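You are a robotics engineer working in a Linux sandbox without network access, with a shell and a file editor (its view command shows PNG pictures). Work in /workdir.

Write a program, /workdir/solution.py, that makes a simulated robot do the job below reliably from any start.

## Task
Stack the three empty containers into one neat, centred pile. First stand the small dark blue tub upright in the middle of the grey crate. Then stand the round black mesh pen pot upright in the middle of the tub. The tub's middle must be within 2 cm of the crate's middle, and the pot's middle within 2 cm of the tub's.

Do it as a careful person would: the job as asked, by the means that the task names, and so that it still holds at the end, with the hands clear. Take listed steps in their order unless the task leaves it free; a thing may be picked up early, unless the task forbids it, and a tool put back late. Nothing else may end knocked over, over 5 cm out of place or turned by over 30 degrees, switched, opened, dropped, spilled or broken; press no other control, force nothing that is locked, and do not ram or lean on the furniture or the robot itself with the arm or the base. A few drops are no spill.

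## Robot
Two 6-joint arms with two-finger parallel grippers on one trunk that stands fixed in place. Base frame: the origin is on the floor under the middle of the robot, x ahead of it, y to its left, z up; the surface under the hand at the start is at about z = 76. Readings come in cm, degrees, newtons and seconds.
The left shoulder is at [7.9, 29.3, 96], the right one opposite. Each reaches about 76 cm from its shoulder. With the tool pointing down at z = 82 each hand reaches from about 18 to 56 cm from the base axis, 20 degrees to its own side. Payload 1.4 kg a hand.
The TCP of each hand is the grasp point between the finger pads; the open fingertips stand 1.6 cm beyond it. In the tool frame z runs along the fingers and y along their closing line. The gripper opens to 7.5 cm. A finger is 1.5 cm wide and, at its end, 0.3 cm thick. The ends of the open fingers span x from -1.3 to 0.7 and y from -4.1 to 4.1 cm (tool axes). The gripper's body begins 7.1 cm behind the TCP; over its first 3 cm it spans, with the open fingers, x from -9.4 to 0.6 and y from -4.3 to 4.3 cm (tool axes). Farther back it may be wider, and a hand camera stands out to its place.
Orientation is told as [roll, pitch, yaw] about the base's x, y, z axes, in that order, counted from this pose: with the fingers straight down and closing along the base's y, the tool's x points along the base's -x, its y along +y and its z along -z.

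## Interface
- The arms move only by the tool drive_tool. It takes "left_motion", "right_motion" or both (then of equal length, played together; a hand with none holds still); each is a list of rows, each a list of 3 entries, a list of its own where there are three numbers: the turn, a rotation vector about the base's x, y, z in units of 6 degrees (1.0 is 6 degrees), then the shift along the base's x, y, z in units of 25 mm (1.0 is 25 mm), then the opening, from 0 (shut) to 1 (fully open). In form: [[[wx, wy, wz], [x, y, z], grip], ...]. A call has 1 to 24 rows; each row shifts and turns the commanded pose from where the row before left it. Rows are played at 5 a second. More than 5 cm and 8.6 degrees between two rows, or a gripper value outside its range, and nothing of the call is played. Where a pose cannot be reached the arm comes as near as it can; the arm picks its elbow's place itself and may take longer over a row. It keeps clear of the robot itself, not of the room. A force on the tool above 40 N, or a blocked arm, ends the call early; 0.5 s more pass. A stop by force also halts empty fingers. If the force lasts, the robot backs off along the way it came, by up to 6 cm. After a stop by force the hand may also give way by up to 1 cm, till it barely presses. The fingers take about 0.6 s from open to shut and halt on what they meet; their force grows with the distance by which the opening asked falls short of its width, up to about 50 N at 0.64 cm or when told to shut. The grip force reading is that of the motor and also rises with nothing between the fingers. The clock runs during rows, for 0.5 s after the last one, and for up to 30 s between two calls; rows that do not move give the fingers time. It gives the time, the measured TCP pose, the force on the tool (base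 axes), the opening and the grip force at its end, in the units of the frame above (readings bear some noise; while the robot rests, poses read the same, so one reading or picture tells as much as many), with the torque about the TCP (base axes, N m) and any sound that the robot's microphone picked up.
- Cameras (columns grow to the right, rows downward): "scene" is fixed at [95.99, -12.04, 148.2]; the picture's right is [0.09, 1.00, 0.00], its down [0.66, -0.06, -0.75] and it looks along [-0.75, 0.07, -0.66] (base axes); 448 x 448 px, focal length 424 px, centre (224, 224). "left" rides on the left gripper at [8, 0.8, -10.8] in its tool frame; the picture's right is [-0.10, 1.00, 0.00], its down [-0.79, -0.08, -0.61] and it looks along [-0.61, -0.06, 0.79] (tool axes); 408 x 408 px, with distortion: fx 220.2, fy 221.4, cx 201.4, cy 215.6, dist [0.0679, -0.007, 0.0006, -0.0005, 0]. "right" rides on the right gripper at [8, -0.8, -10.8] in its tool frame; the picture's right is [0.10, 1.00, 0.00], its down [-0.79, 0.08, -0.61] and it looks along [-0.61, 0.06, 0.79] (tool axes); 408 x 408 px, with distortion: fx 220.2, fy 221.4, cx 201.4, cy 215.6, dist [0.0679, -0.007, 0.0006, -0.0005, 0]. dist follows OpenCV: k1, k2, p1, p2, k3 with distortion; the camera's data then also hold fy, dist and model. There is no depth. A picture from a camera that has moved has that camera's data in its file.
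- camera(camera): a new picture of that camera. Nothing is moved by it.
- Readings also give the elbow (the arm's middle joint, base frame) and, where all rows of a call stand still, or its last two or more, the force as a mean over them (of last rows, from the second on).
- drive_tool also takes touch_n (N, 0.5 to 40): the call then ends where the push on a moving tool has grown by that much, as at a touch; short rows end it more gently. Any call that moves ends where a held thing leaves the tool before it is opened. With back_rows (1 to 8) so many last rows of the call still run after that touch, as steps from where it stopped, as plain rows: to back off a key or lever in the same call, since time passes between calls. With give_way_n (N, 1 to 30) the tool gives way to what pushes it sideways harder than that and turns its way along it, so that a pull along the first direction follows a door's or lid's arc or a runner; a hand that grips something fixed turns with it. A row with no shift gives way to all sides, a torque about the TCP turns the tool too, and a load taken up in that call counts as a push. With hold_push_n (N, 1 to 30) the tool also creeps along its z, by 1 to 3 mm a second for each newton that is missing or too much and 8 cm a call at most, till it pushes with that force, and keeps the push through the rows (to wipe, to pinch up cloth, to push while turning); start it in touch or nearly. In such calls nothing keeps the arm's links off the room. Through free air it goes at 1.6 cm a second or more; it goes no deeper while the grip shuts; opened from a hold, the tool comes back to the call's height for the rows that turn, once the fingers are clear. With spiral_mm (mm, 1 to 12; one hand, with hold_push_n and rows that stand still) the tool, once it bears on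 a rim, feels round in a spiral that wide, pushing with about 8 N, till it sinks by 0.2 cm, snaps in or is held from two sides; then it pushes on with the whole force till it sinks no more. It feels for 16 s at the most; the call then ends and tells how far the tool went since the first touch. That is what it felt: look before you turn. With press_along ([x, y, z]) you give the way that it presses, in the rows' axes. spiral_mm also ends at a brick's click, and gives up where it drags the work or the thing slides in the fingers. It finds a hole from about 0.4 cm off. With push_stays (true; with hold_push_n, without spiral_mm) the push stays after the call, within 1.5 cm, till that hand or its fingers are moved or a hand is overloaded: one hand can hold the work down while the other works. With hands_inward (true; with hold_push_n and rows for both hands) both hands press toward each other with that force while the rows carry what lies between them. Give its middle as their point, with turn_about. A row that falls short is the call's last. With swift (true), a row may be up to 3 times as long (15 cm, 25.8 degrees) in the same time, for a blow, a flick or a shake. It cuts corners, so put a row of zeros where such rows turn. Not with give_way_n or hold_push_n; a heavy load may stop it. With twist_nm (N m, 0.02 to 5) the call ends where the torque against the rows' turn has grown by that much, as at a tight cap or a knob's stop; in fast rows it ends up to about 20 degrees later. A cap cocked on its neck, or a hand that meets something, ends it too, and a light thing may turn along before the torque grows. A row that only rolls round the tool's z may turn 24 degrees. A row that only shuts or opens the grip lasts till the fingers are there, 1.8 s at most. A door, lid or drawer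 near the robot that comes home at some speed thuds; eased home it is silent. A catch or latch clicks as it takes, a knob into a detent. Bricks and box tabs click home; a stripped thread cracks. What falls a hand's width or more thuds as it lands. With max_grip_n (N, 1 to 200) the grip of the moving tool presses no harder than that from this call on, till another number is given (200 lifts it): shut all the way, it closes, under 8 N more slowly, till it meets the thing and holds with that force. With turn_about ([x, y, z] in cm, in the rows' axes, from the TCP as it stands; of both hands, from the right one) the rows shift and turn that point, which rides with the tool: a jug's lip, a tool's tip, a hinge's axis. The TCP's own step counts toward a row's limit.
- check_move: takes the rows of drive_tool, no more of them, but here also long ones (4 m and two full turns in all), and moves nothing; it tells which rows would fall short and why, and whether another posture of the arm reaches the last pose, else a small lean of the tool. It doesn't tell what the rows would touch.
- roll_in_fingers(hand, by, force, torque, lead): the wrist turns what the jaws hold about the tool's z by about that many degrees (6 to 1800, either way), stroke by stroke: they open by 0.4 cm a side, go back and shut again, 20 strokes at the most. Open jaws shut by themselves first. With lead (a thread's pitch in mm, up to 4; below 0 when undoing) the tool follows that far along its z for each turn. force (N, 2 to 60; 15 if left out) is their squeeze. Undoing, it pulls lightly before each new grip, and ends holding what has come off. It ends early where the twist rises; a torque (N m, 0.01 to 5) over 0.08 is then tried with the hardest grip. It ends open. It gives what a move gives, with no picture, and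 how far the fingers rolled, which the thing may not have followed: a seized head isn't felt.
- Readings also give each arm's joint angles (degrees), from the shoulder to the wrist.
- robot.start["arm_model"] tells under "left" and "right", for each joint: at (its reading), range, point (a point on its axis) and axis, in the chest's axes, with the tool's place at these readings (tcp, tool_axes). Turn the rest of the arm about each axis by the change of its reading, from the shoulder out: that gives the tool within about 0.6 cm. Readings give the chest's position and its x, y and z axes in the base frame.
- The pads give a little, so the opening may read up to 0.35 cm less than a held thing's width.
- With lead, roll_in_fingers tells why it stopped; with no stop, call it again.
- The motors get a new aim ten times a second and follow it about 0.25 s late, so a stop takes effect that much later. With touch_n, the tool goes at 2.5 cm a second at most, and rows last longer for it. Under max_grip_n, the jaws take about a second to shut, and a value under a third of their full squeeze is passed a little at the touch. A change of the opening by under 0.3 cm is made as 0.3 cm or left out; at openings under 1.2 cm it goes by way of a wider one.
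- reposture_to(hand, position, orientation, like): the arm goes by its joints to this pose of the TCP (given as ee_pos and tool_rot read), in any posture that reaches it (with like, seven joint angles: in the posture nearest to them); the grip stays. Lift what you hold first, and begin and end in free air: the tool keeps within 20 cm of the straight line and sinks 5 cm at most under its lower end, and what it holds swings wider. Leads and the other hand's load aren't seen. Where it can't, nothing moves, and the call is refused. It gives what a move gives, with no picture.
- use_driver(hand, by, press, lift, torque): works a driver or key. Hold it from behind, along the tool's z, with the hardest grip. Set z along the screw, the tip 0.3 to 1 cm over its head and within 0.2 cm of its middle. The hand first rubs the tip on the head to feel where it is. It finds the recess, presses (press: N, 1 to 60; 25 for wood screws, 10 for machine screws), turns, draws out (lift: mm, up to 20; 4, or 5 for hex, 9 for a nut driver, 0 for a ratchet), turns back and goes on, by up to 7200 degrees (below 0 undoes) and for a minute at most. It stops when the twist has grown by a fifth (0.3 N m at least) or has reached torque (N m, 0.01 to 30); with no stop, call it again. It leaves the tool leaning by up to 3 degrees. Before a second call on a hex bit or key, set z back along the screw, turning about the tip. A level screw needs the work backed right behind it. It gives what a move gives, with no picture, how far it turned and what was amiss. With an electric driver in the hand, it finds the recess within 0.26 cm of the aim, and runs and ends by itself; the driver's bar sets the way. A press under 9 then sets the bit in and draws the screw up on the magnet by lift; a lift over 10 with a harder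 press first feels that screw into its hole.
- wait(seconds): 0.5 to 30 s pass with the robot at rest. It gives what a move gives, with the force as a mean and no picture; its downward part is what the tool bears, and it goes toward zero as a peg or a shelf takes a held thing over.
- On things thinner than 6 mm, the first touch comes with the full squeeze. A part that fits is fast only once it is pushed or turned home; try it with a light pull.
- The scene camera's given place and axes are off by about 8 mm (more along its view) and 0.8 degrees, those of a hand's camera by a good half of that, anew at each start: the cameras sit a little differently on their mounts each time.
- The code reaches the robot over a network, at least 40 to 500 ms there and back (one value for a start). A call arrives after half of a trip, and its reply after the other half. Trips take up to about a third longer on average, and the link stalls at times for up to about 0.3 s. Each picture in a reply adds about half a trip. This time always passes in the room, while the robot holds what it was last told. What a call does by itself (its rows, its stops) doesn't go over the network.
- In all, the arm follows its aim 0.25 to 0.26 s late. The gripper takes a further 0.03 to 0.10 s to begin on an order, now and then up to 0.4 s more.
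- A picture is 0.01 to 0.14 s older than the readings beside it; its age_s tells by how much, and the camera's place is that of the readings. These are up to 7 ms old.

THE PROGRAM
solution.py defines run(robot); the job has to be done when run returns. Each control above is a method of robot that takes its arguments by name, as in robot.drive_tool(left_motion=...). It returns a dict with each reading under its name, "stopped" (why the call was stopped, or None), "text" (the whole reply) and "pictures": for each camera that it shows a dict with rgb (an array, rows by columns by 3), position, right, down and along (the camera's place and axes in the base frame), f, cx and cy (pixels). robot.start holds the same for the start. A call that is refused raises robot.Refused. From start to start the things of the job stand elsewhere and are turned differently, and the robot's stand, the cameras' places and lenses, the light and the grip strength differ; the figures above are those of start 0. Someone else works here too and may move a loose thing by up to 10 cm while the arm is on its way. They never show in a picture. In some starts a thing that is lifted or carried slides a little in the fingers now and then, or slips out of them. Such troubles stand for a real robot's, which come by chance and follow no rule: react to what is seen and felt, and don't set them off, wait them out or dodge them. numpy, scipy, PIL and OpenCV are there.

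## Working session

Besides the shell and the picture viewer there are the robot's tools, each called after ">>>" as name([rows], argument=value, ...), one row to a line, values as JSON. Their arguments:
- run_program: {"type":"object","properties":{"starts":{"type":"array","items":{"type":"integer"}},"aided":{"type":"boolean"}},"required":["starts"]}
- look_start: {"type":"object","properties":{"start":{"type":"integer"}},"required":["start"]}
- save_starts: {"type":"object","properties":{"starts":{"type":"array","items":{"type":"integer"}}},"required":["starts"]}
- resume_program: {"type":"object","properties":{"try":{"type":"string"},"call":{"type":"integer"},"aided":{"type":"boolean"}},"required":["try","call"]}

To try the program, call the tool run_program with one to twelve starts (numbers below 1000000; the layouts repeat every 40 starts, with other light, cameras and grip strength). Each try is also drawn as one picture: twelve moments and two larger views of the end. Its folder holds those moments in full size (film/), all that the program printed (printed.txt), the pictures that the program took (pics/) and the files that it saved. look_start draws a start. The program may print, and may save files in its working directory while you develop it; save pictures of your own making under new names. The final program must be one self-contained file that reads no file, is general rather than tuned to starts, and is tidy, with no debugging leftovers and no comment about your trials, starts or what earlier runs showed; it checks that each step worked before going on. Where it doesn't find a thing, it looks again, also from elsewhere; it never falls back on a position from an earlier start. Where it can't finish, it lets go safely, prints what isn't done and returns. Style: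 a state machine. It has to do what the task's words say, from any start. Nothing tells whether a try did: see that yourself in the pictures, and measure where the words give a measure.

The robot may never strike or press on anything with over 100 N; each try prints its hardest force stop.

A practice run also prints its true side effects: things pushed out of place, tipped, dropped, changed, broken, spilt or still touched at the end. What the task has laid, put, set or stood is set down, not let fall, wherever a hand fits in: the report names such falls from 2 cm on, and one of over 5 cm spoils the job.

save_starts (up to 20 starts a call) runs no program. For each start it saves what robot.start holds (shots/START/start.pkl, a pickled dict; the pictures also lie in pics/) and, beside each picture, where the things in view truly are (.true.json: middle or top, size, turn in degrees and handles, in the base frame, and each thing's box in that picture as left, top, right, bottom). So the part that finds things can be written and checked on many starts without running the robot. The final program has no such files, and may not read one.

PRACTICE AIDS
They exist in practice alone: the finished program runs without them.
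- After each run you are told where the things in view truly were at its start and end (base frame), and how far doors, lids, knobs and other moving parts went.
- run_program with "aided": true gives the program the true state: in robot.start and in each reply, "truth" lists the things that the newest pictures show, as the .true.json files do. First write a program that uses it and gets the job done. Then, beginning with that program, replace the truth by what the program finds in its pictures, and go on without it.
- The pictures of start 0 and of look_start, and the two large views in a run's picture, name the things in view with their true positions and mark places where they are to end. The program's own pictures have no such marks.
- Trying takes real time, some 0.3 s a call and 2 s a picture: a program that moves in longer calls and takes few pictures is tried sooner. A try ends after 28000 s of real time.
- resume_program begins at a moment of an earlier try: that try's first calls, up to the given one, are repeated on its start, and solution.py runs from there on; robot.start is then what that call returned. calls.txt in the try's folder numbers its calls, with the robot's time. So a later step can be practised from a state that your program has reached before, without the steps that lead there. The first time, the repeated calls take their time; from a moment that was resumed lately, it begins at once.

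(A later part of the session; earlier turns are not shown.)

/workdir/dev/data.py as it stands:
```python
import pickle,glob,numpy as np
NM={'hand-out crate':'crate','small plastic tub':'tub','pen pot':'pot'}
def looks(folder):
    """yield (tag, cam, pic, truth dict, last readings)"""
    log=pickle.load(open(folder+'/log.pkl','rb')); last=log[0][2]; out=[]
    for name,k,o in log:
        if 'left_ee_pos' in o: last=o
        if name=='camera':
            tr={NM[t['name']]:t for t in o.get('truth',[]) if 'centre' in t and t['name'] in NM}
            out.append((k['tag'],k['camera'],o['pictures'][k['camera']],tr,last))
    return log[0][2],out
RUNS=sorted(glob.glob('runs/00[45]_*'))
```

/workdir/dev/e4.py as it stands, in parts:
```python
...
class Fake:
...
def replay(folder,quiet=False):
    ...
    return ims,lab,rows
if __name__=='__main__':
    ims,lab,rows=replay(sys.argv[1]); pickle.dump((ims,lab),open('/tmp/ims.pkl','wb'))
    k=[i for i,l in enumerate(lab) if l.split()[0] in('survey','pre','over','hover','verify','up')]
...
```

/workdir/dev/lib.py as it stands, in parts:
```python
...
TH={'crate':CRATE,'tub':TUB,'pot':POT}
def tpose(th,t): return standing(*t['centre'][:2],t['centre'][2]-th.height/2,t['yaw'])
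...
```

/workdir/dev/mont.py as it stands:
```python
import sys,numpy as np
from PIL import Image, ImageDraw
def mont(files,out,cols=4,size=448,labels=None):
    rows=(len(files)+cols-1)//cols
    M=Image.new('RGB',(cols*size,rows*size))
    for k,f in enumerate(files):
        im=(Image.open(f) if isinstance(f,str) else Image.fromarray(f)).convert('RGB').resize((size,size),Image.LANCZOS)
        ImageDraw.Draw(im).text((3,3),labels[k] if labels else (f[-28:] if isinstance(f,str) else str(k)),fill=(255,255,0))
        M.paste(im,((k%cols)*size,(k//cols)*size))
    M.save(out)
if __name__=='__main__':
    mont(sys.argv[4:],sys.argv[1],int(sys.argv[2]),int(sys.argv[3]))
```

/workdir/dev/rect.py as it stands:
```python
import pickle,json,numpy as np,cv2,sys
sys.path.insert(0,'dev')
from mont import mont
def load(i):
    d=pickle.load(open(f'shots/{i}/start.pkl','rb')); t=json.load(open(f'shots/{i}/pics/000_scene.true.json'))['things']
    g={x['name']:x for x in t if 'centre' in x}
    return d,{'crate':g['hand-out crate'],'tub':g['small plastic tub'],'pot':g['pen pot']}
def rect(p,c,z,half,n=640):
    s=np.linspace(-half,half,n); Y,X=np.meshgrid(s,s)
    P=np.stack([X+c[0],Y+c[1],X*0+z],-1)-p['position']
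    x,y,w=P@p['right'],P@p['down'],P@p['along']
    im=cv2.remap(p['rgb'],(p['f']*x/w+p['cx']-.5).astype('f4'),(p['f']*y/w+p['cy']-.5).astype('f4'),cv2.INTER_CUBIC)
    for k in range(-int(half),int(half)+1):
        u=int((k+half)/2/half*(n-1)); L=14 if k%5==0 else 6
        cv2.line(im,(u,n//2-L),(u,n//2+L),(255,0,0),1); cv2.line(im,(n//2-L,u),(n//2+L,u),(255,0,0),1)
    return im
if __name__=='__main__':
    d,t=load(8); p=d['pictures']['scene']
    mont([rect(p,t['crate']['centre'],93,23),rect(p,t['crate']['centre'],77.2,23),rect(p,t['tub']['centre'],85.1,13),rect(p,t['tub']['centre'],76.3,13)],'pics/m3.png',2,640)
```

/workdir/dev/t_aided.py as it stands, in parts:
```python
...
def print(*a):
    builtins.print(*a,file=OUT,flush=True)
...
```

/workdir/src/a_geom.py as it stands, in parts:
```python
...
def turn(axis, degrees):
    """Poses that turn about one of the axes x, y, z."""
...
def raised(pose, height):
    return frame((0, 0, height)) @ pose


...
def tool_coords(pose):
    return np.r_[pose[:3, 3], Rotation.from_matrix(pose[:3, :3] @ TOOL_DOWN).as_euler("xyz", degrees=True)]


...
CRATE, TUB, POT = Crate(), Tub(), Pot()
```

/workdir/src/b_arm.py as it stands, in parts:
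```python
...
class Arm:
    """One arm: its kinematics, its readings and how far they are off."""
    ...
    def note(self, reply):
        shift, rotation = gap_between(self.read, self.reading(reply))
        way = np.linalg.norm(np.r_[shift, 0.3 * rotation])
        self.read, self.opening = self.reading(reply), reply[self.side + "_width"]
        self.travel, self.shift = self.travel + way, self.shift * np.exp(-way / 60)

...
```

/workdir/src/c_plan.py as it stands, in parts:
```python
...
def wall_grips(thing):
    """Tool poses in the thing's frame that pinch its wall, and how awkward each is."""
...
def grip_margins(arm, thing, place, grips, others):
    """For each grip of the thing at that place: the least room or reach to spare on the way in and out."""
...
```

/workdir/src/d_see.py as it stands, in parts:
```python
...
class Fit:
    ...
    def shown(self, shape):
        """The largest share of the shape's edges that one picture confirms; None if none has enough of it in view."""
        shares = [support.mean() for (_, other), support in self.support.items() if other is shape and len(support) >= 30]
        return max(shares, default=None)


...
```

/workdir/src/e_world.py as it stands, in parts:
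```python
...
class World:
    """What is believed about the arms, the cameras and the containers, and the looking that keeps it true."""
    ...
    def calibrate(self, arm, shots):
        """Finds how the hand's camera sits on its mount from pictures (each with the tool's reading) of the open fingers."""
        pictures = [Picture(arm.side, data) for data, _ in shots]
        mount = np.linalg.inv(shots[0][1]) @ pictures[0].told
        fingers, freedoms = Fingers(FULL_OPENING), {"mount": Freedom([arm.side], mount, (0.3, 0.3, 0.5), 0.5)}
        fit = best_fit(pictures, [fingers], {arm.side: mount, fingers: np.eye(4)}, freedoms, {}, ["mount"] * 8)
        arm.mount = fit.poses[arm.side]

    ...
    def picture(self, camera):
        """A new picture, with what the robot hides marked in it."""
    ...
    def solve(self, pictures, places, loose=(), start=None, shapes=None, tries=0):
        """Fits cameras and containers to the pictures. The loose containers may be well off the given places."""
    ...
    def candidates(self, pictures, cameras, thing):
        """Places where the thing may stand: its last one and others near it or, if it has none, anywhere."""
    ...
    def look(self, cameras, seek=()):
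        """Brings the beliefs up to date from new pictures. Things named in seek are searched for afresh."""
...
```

```bash
cd /workdir && export OMP_NUM_THREADS=1 OPENBLAS_NUM_THREADS=1 && cat > dev/e9.py <<'EOF'
from e4 import *
from multiprocessing import Pool
def f(r): return replay(r,True)
if __name__=='__main__':
    res=Pool(2).map(f,RUNS); acc={}
    for r,(ims,lab,rows) in zip(RUNS,res):
        for tag,th,e,c in rows:
            for n,v in e.items():
                if th is None or TH[n] is th: acc.setdefault(tag+(' '+n if th is None else ''),[]).append((r[-2:],v-c*(n!='crate')))
    for k,v in acc.items():
        a=np.array([x[1] for x in v]); d=np.hypot(a[:,0],a[:,1]); print(f'{k:13s} n{len(a)} xy med {np.median(d):.2f} max {d.max():.2f} ({v[d.argmax()][0]}) z mean {a[:,2].mean():.2f} max {abs(a[:,2]).max():.2f}')
    pickle.dump([(r,[cv2.resize(i,(600,600),interpolation=cv2.INTER_AREA) for i in x[0]],x[1]) for r,x in zip(RUNS,res)],open('/tmp/ims.pkl','wb'))
EOF
time python dev/e9.py; python -c "
from dev.mont import mont; import pickle
D=pickle.load(open('/tmp/ims.pkl','rb')); I=[(i,r[-2:]+l) for r,ims,lab in D[1:5] for i,l in zip(ims,lab) if l in('pre3 pot','hover pot','up pot','verify pot')]
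mont([i for i,l in I],'pics/m.png',4,480,[l for i,l in I])"
```

```text
watch crate   n1 xy med 0.50 max 0.50 (14) z mean 0.00 max 0.00
watch tub     n1 xy med 0.25 max 0.25 (14) z mean 0.05 max 0.05
watch pot     n1 xy med 0.08 max 0.08 (14) z mean 0.00 max 0.00
survey crate  n7 xy med 0.30 max 0.43 (16) z mean 0.00 max 0.00
survey tub    n7 xy med 0.16 max 0.27 (16) z mean 0.05 max 0.05
survey pot    n7 xy med 0.22 max 0.41 (37) z mean 0.00 max 0.00
real	2m48.047s
user	5m3.300s
sys	0m2.782s
```

View /workdir/pics/m.png

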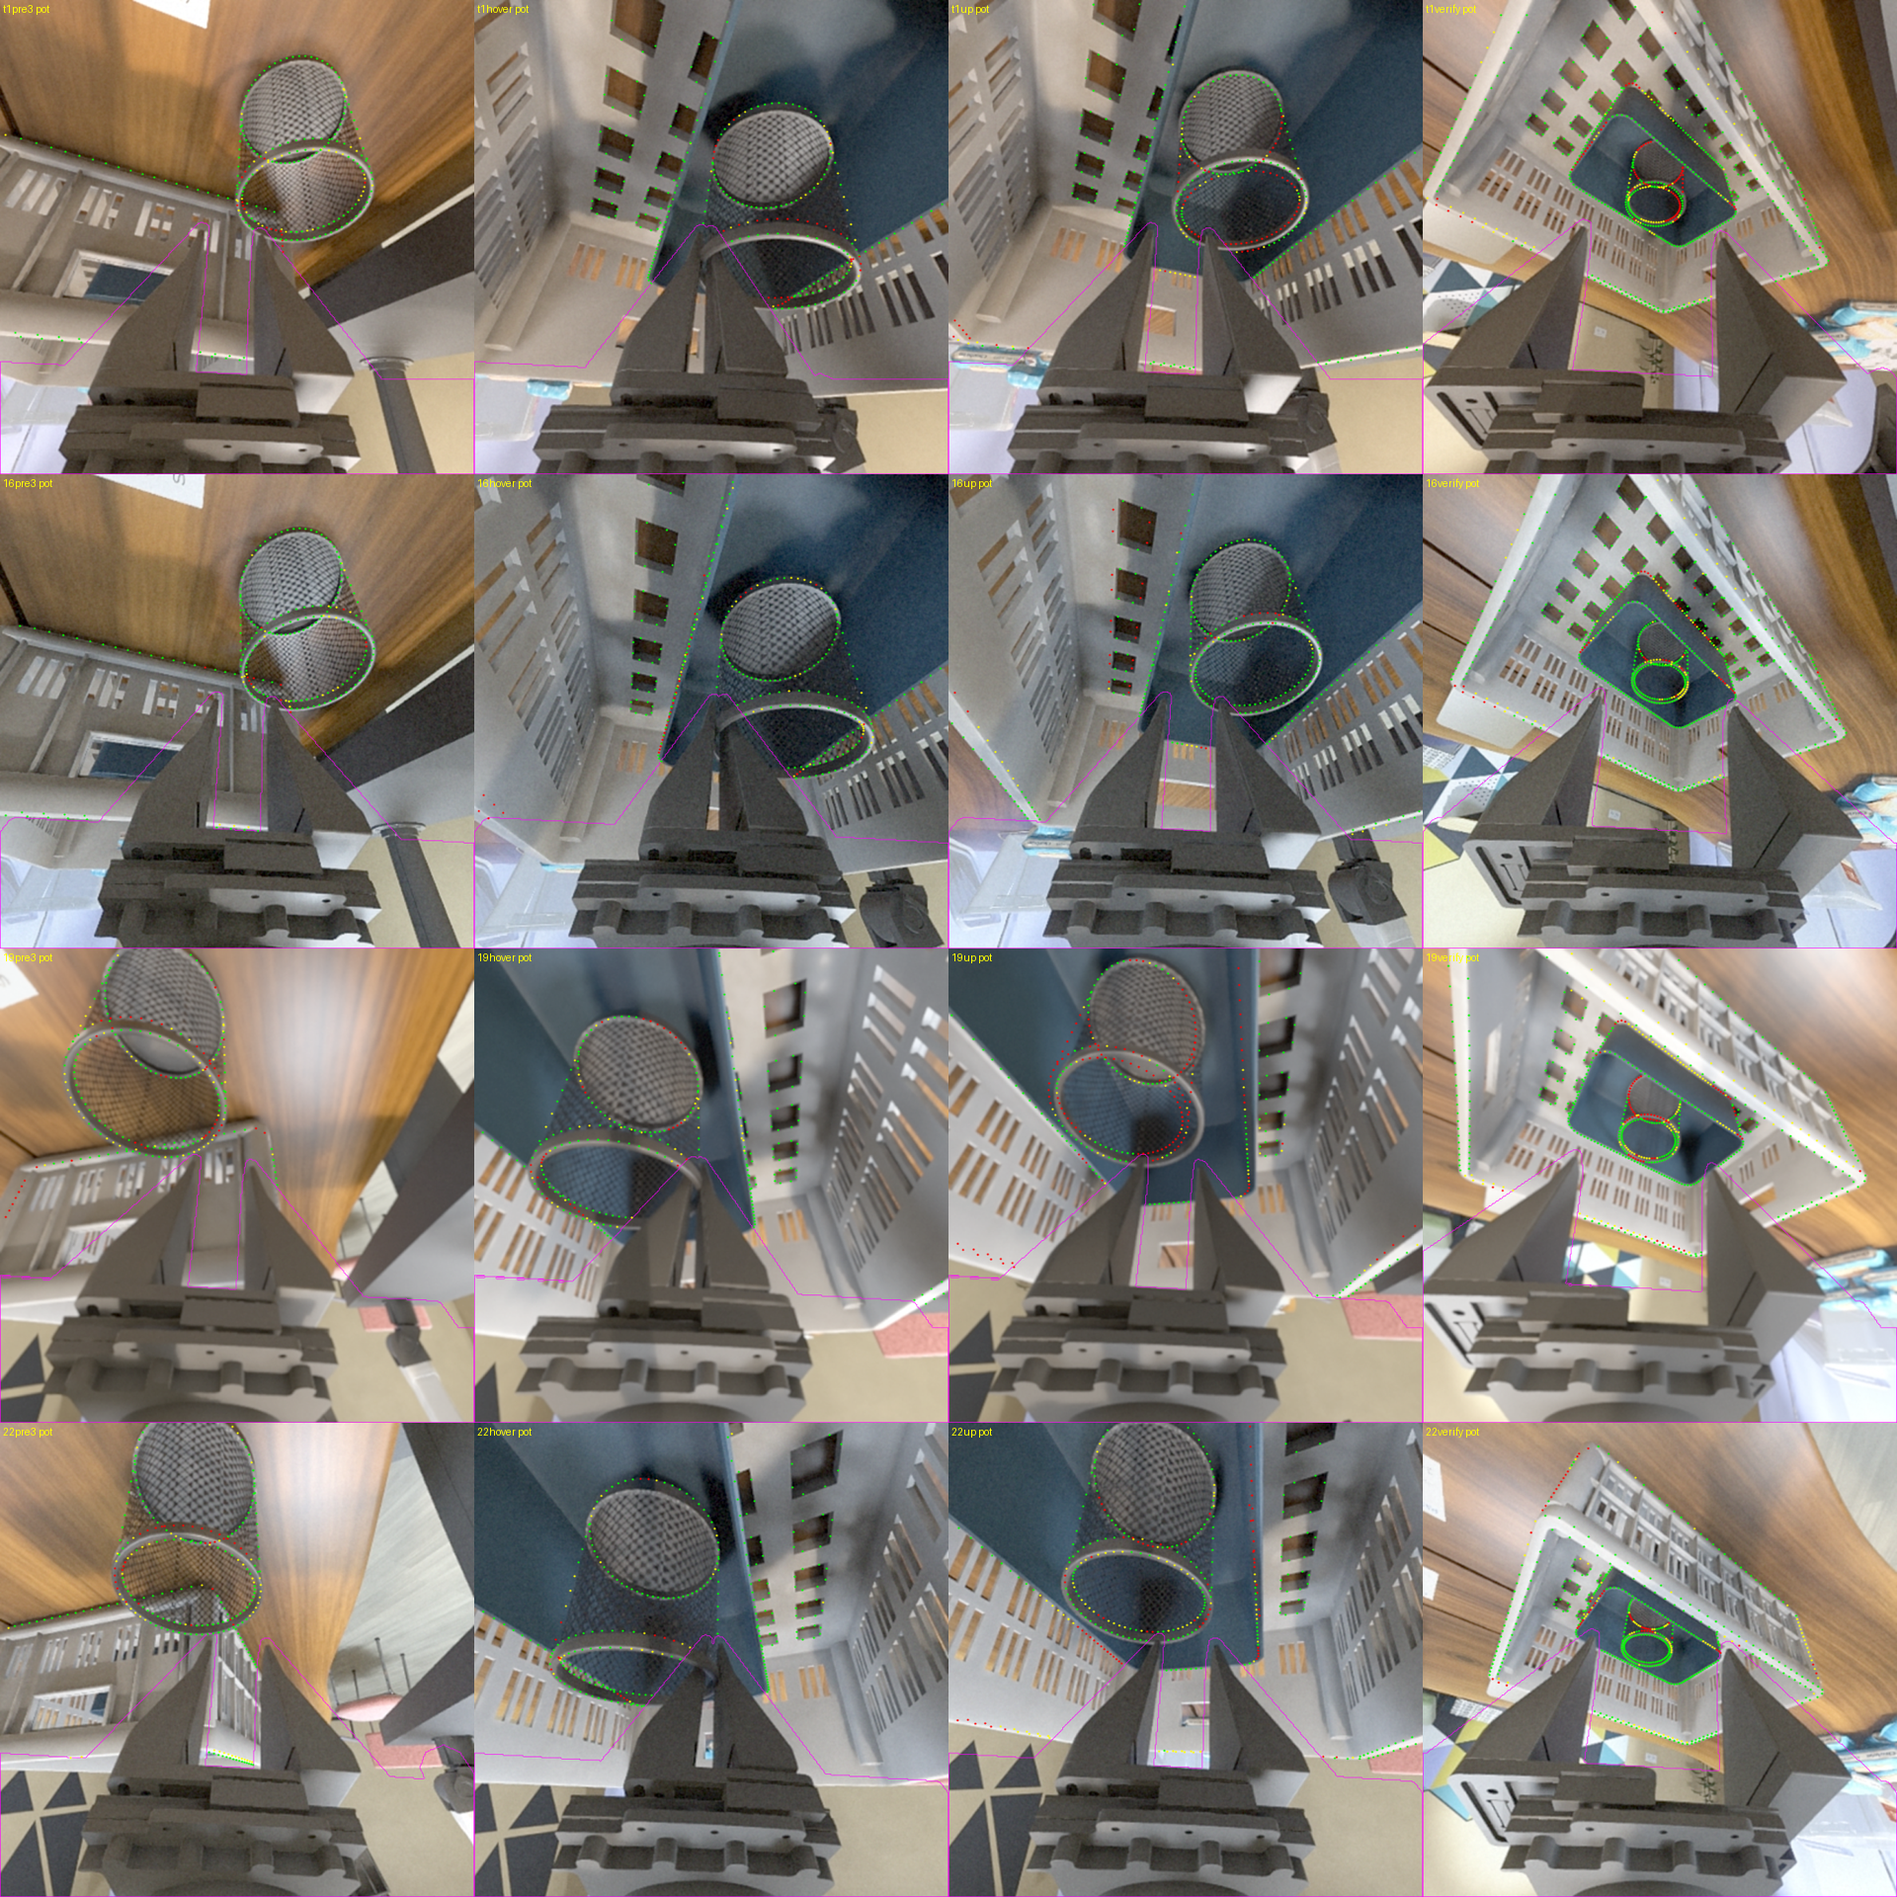

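```bash
cd /workdir && export OMP_NUM_THREADS=1 OPENBLAS_NUM_THREADS=1 && cat > dev/e10.py <<'EOF'
from lib import *
from e4 import Fake
np.set_printoptions(precision=0)
grips,cost=wall_grips(TUB); seen=set()
for i in sorted(range(40),key=lambda i:load(i)[1]['crate']['centre'][0]):
    d,t=load(i); c=tuple(t['crate']['centre'][:2])
    if i%2 and c[0]<55: continue
    pl={th:tpose(th,t[n]) for n,th in TH.items()}; a=Arm(Fake(d),'left'); oth={CRATE:pl[CRATE]}
    m0=grip_margins(a,TUB,pl[TUB],grips,oth); s=f'{i:2d} {c} '
    for ys in((0,180),(90,270)):
        out=[]
        for y in ys:
            g=raised(pl[CRATE]@turn('z',y),1.2); m=np.minimum(m0,grip_margins(a,TUB,g,grips,oth)); k=(np.minimum(m,2.5)-.3*cost).argmax(); out.append((m[k],k,g))
        m,k,g=max(out,key=lambda x:x[0]); s+=f'| {m:.1f} {tool_coords(pl[TUB]@grips[k])[[0,1,4,5]]} {tool_coords(g@grips[k])[[0,1,4,5]]}'
    print(s)
EOF
python dev/e10.py
```

```text
 0 (42.0, -7.0) | 2.4 [ 50.  24.  -5. -90.] [42.  4. -5.  0.]| 3.0 [39. 30. -5.  0.] [42. -1. -5.  0.]
10 (42.0, -7.0) | 2.4 [ 50.  24.  -5. -90.] [42.  4. -5.  0.]| 3.0 [39. 30. -5.  0.] [42. -1. -5.  0.]
16 (42.0, -2.0) | 2.7 [ 39.  35. -35.   4.] [ 48.  -2. -35. -86.]| 3.0 [39. 35. -5.  0.] [42.  4. -5.  0.]
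18 (42.0, -2.0) | 2.7 [ 39.  35. -35.   4.] [ 48.  -2. -35. -86.]| 3.0 [39. 35. -5.  0.] [42.  4. -5.  0.]
28 (42.0, 3.0) | 2.7 [ 39.  40. -25.   2.] [ 48.   3. -25. -88.]| 3.0 [39. 40. -5.  0.] [42.  9. -5.  0.]
30 (42.0, -7.0) | 2.4 [ 50.  24.  -5. -90.] [42.  4. -5.  0.]| 3.0 [39. 30. -5.  0.] [42. -1. -5.  0.]
 4 (47.0, 3.0) | 1.8 [33. 34.  0. 90.] [47. 14.  0.  0.]| 3.0 [44. 40. -5.  0.] [47.  9. -5.  0.]
 6 (47.0, -2.0) | 1.8 [33. 29.  0. 90.] [47.  9.  0.  0.]| 2.7 [ 46.  35. -15.   1.] [ 49.   4. -15.   1.]
12 (47.0, -7.0) | 0.6 [33. 24. -5. 90.] [47.  4. -5.  0.]| 3.0 [ 48.  30. -25.   2.] [ 51.  -1. -25.   2.]
26 (47.0, 3.0) | 1.8 [33. 34.  0. 90.] [47. 14.  0.  0.]| 3.0 [44. 40. -5.  0.] [47.  9. -5.  0.]
32 (47.0, -7.0) | 0.6 [33. 24. -5. 90.] [47.  4. -5.  0.]| 3.0 [ 48.  30. -25.   2.] [ 51.  -1. -25.   2.]
34 (47.0, 3.0) | 1.8 [33. 34.  0. 90.] [47. 14.  0.  0.]| 3.0 [44. 40. -5.  0.] [47.  9. -5.  0.]
36 (47.0, -2.0) | 1.8 [33. 29.  0. 90.] [47.  9.  0.  0.]| 2.7 [ 46.  35. -15.   1.] [ 49.   4. -15.   1.]
38 (47.0, 8.0) | 2.5 [ 44.  45. -40.   4.] [ 53.   8. -40. -86.]| 3.0 [44. 45. -5.  0.] [47. 14. -5.  0.]
 2 (52.0, -2.0) | -0.4 [47. 23.  0. -0.] [ 46.   0.   0. -90.]| 2.5 [ 53.  35. -30.   3.] [ 56.   4. -30.   3.]
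 8 (52.0, -7.0) | -0.4 [ 49.  18. -15.  -1.] [ 46.  -7. -15. -91.]| 2.0 [ 53.  30. -35.   4.] [ 56.  -1. -35.   4.]
20 (52.0, -7.0) | -0.4 [ 49.  18. -15.  -1.] [ 46.  -7. -15. -91.]| 2.0 [ 53.  30. -35.   4.] [ 56.  -1. -35.   4.]
14 (57.0, -7.0) | -0.5 [ 54.  18. -30.  -3.] [ 51.  -7. -30. -93.]| 0.9 [ 58.  30. -40.   4.] [ 61.  -1. -40.   4.]
22 (57.0, -2.0) | -0.5 [ 54.  23. -20.  -2.] [ 51.  -2. -20. -92.]| 1.7 [ 60.  35. -40.   4.] [ 63.   4. -40.   4.]
24 (57.0, -7.0) | -0.5 [ 54.  18. -30.  -3.] [ 51.  -7. -30. -93.]| 1.0 [ 58.  30. -40.   4.] [ 61.  -1. -40.   4.]
```

```bash
cd /workdir && export OMP_NUM_THREADS=1 OPENBLAS_NUM_THREADS=1 && cat > dev/e11.py <<'EOF'
"""true and false candidates in single pictures, searched for anywhere"""
from lib import *
from e4 import Fake
from multiprocessing import Pool
def one(job):
    kind,key=job; out=[]
    if kind=='shot':
        d,t=load(key); R=Fake(d); R.pics=d['pictures']; w=World(R); cams=['scene']; tr=t
        todo=[(cams,tr,None,R.pics,'start')]
    else:
        st,L=looks(key); R=Fake(st); w=World(R); todo=[]; tr={}
        for tag,cam,data,t,rd in L:
            tr={**tr,**t}
            if cam!='scene' and tag in('survey','verify tub','verify pot','pre pot','pre tub'): todo.append(([cam],tr,rd,{cam:data},tag))
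    for cams,tr,rd,pics,tag in todo:
        R.pics=pics
        if rd:
            for a in w.arms.values(): a.note(rd)
            a=w.arms[cams[0]]
            if a.mount is None: w.calibrate(a,[(pics[cams[0]],a.read)])
        P=[w.picture(c) for c in cams]; full={TH[n]:tpose(TH[n],v) for n,v in tr.items()}
        for th in(CRATE,TUB,POT):
            w.places={k:v for k,v in full.items() if k.half[0]>th.half[0]}; fit=w.solve(P,w.places,tries=4)
            for c in w.candidates(P,fit.poses,th):
                f=w.solve(P,{**w.places,th:c},[th],fit.amounts,[th]); n=sum(len(v) for v in f.support.values())
                out.append((str(key)[-2:],tag,cams[0],th.name,np.linalg.norm(f.poses[th][:3,3]-full[th][:3,3]),f.score,f.shown(th) or 0,n))
        w.places=full
        if rd: w.look(cams)
    return out
if __name__=='__main__':
    res=sum(Pool(2).map(one,[('run',r) for r in RUNS[1:]]+[('shot',i) for i in [16,27,30,58,75,52,1,2,8,11,13,40,47,53,65,72]],1),[]); pickle.dump(res,open('/tmp/cand.pkl','wb'))
EOF
time python dev/e11.py; python - <<'EOF'
import pickle,numpy as np,itertools
np.set_printoptions(precision=2,suppress=True)
R=pickle.load(open('/tmp/cand.pkl','rb')); G={}
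for r in R: G.setdefault(r[:4],[]).append(r[4:])
S={}
for k,v in G.items():
    v=np.array(v); T=v[v[:,0]<2.9]; F=v[v[:,0]>=2.9]; s=S.setdefault((k[3],k[1],k[2][0]),[[],[],0,0])
    if len(T): s[0].append(T[T[:,1].argmax(),1:])
    if len(F): s[1].append(F[F[:,2].argmax(),1:])
    s[2]+=1; s[3]+=v[v[:,1].argmax(),0]<2.9
for k in sorted(S):
    T,F,n,ok=S[k]; T=np.array(T).reshape(-1,3);F=np.array(F).reshape(-1,3)
    print(k,f'best right {ok}/{n}','true shown',np.sort(T[:,1])[:3],'score',np.sort(T[:,0])[:2].round(),'| false',np.sort(F[:,1])[::-1][:3],np.sort(F[:,0])[::-1][:2].round())
EOF
```

```text
('crate', 'pre pot', 'r') best right 1/8 true shown [0.67] score [21.] | false [0.68 0.28 0.24] [20. -2.]
('crate', 'pre tub', 'l') best right 0/8 true shown [] score [] | false [0.32 0.29 0.25] [ 0. -1.]
('crate', 'start', 's') best right 15/16 true shown [0.5  0.61 0.66] score [39. 45.] | false [0.66 0.64 0.63] [175. 174.]
('crate', 'survey', 'l') best right 6/8 true shown [0.48 0.49 0.64] score [16. 59.] | false [0.66 0.57 0.55] [93. 63.]
('crate', 'survey', 'r') best right 5/8 true shown [0.57 0.57 0.66] score [38. 52.] | false [0.6  0.5  0.47] [51. 44.]
('crate', 'verify pot', 'r') best right 7/8 true shown [0.2  0.44 0.48] score [-43.  58.] | false [0.45 0.43 0.43] [68. 58.]
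('crate', 'verify tub', 'l') best right 8/8 true shown [0.46 0.47 0.48] score [76. 77.] | false [0.45 0.42 0.36] [69. 55.]
('pot', 'pre pot', 'r') best right 8/8 true shown [0.55 0.58 0.61] score [43. 51.] | false [0.3  0.28 0.25] [-1. -5.]
('pot', 'pre tub', 'l') best right 0/8 true shown [] score [] | false [0.37 0.37 0.35] [7. 3.]
('pot', 'start', 's') best right 16/16 true shown [0.64 0.66 0.7 ] score [38. 39.] | false [0.54 0.49 0.46] [36. 30.]
('pot', 'survey', 'l') best right 0/8 true shown [] score [] | false [0.35 0.32 0.26] [10.  2.]
('pot', 'survey', 'r') best right 8/8 true shown [0.69 0.71 0.72] score [72. 77.] | false [0.42 0.4  0.4 ] [18. 13.]
('pot', 'verify pot', 'r') best right 7/8 true shown [0.46 0.55 0.57] score [28. 42.] | false [0.5  0.42 0.37] [30. 17.]
('pot', 'verify tub', 'l') best right 3/7 true shown [0.74 0.78 0.82] score [26. 31.] | false [0.56 0.49 0.31] [12.  7.]
('tub', 'pre pot', 'r') best right 0/8 true shown [] score [] | false [0.47 0.38 0.29] [18.  9.]
('tub', 'pre tub', 'l') best right 7/8 true shown [0.62 0.65 0.78] score [34. 36.] | false [0.79 0.68 0.64] [33. 32.]
('tub', 'start', 's') best right 16/16 true shown [0.69 0.71 0.73] score [66. 79.] | false [0.74 0.49 0.48] [84. 30.]
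('tub', 'survey', 'l') best right 8/8 true shown [0.74 0.79 0.8 ] score [74. 78.] | false [0.86 0.46 0.43] [91. 27.]
('tub', 'survey', 'r') best right 0/8 true shown [] score [] | false [0.47 0.45 0.36] [24. 12.]
('tub', 'verify pot', 'r') best right 7/8 true shown [0.66 0.68 0.69] score [60. 69.] | false [0.43 0.39 0.38] [19. 14.]
('tub', 'verify tub', 'l') best right 8/8 true shown [0.66 0.67 0.69] score [66. 71.] | false [0.5  0.47 0.35] [26. 21.]
real	3m55.805s
user	7m43.757s
sys	0m0.528s
```

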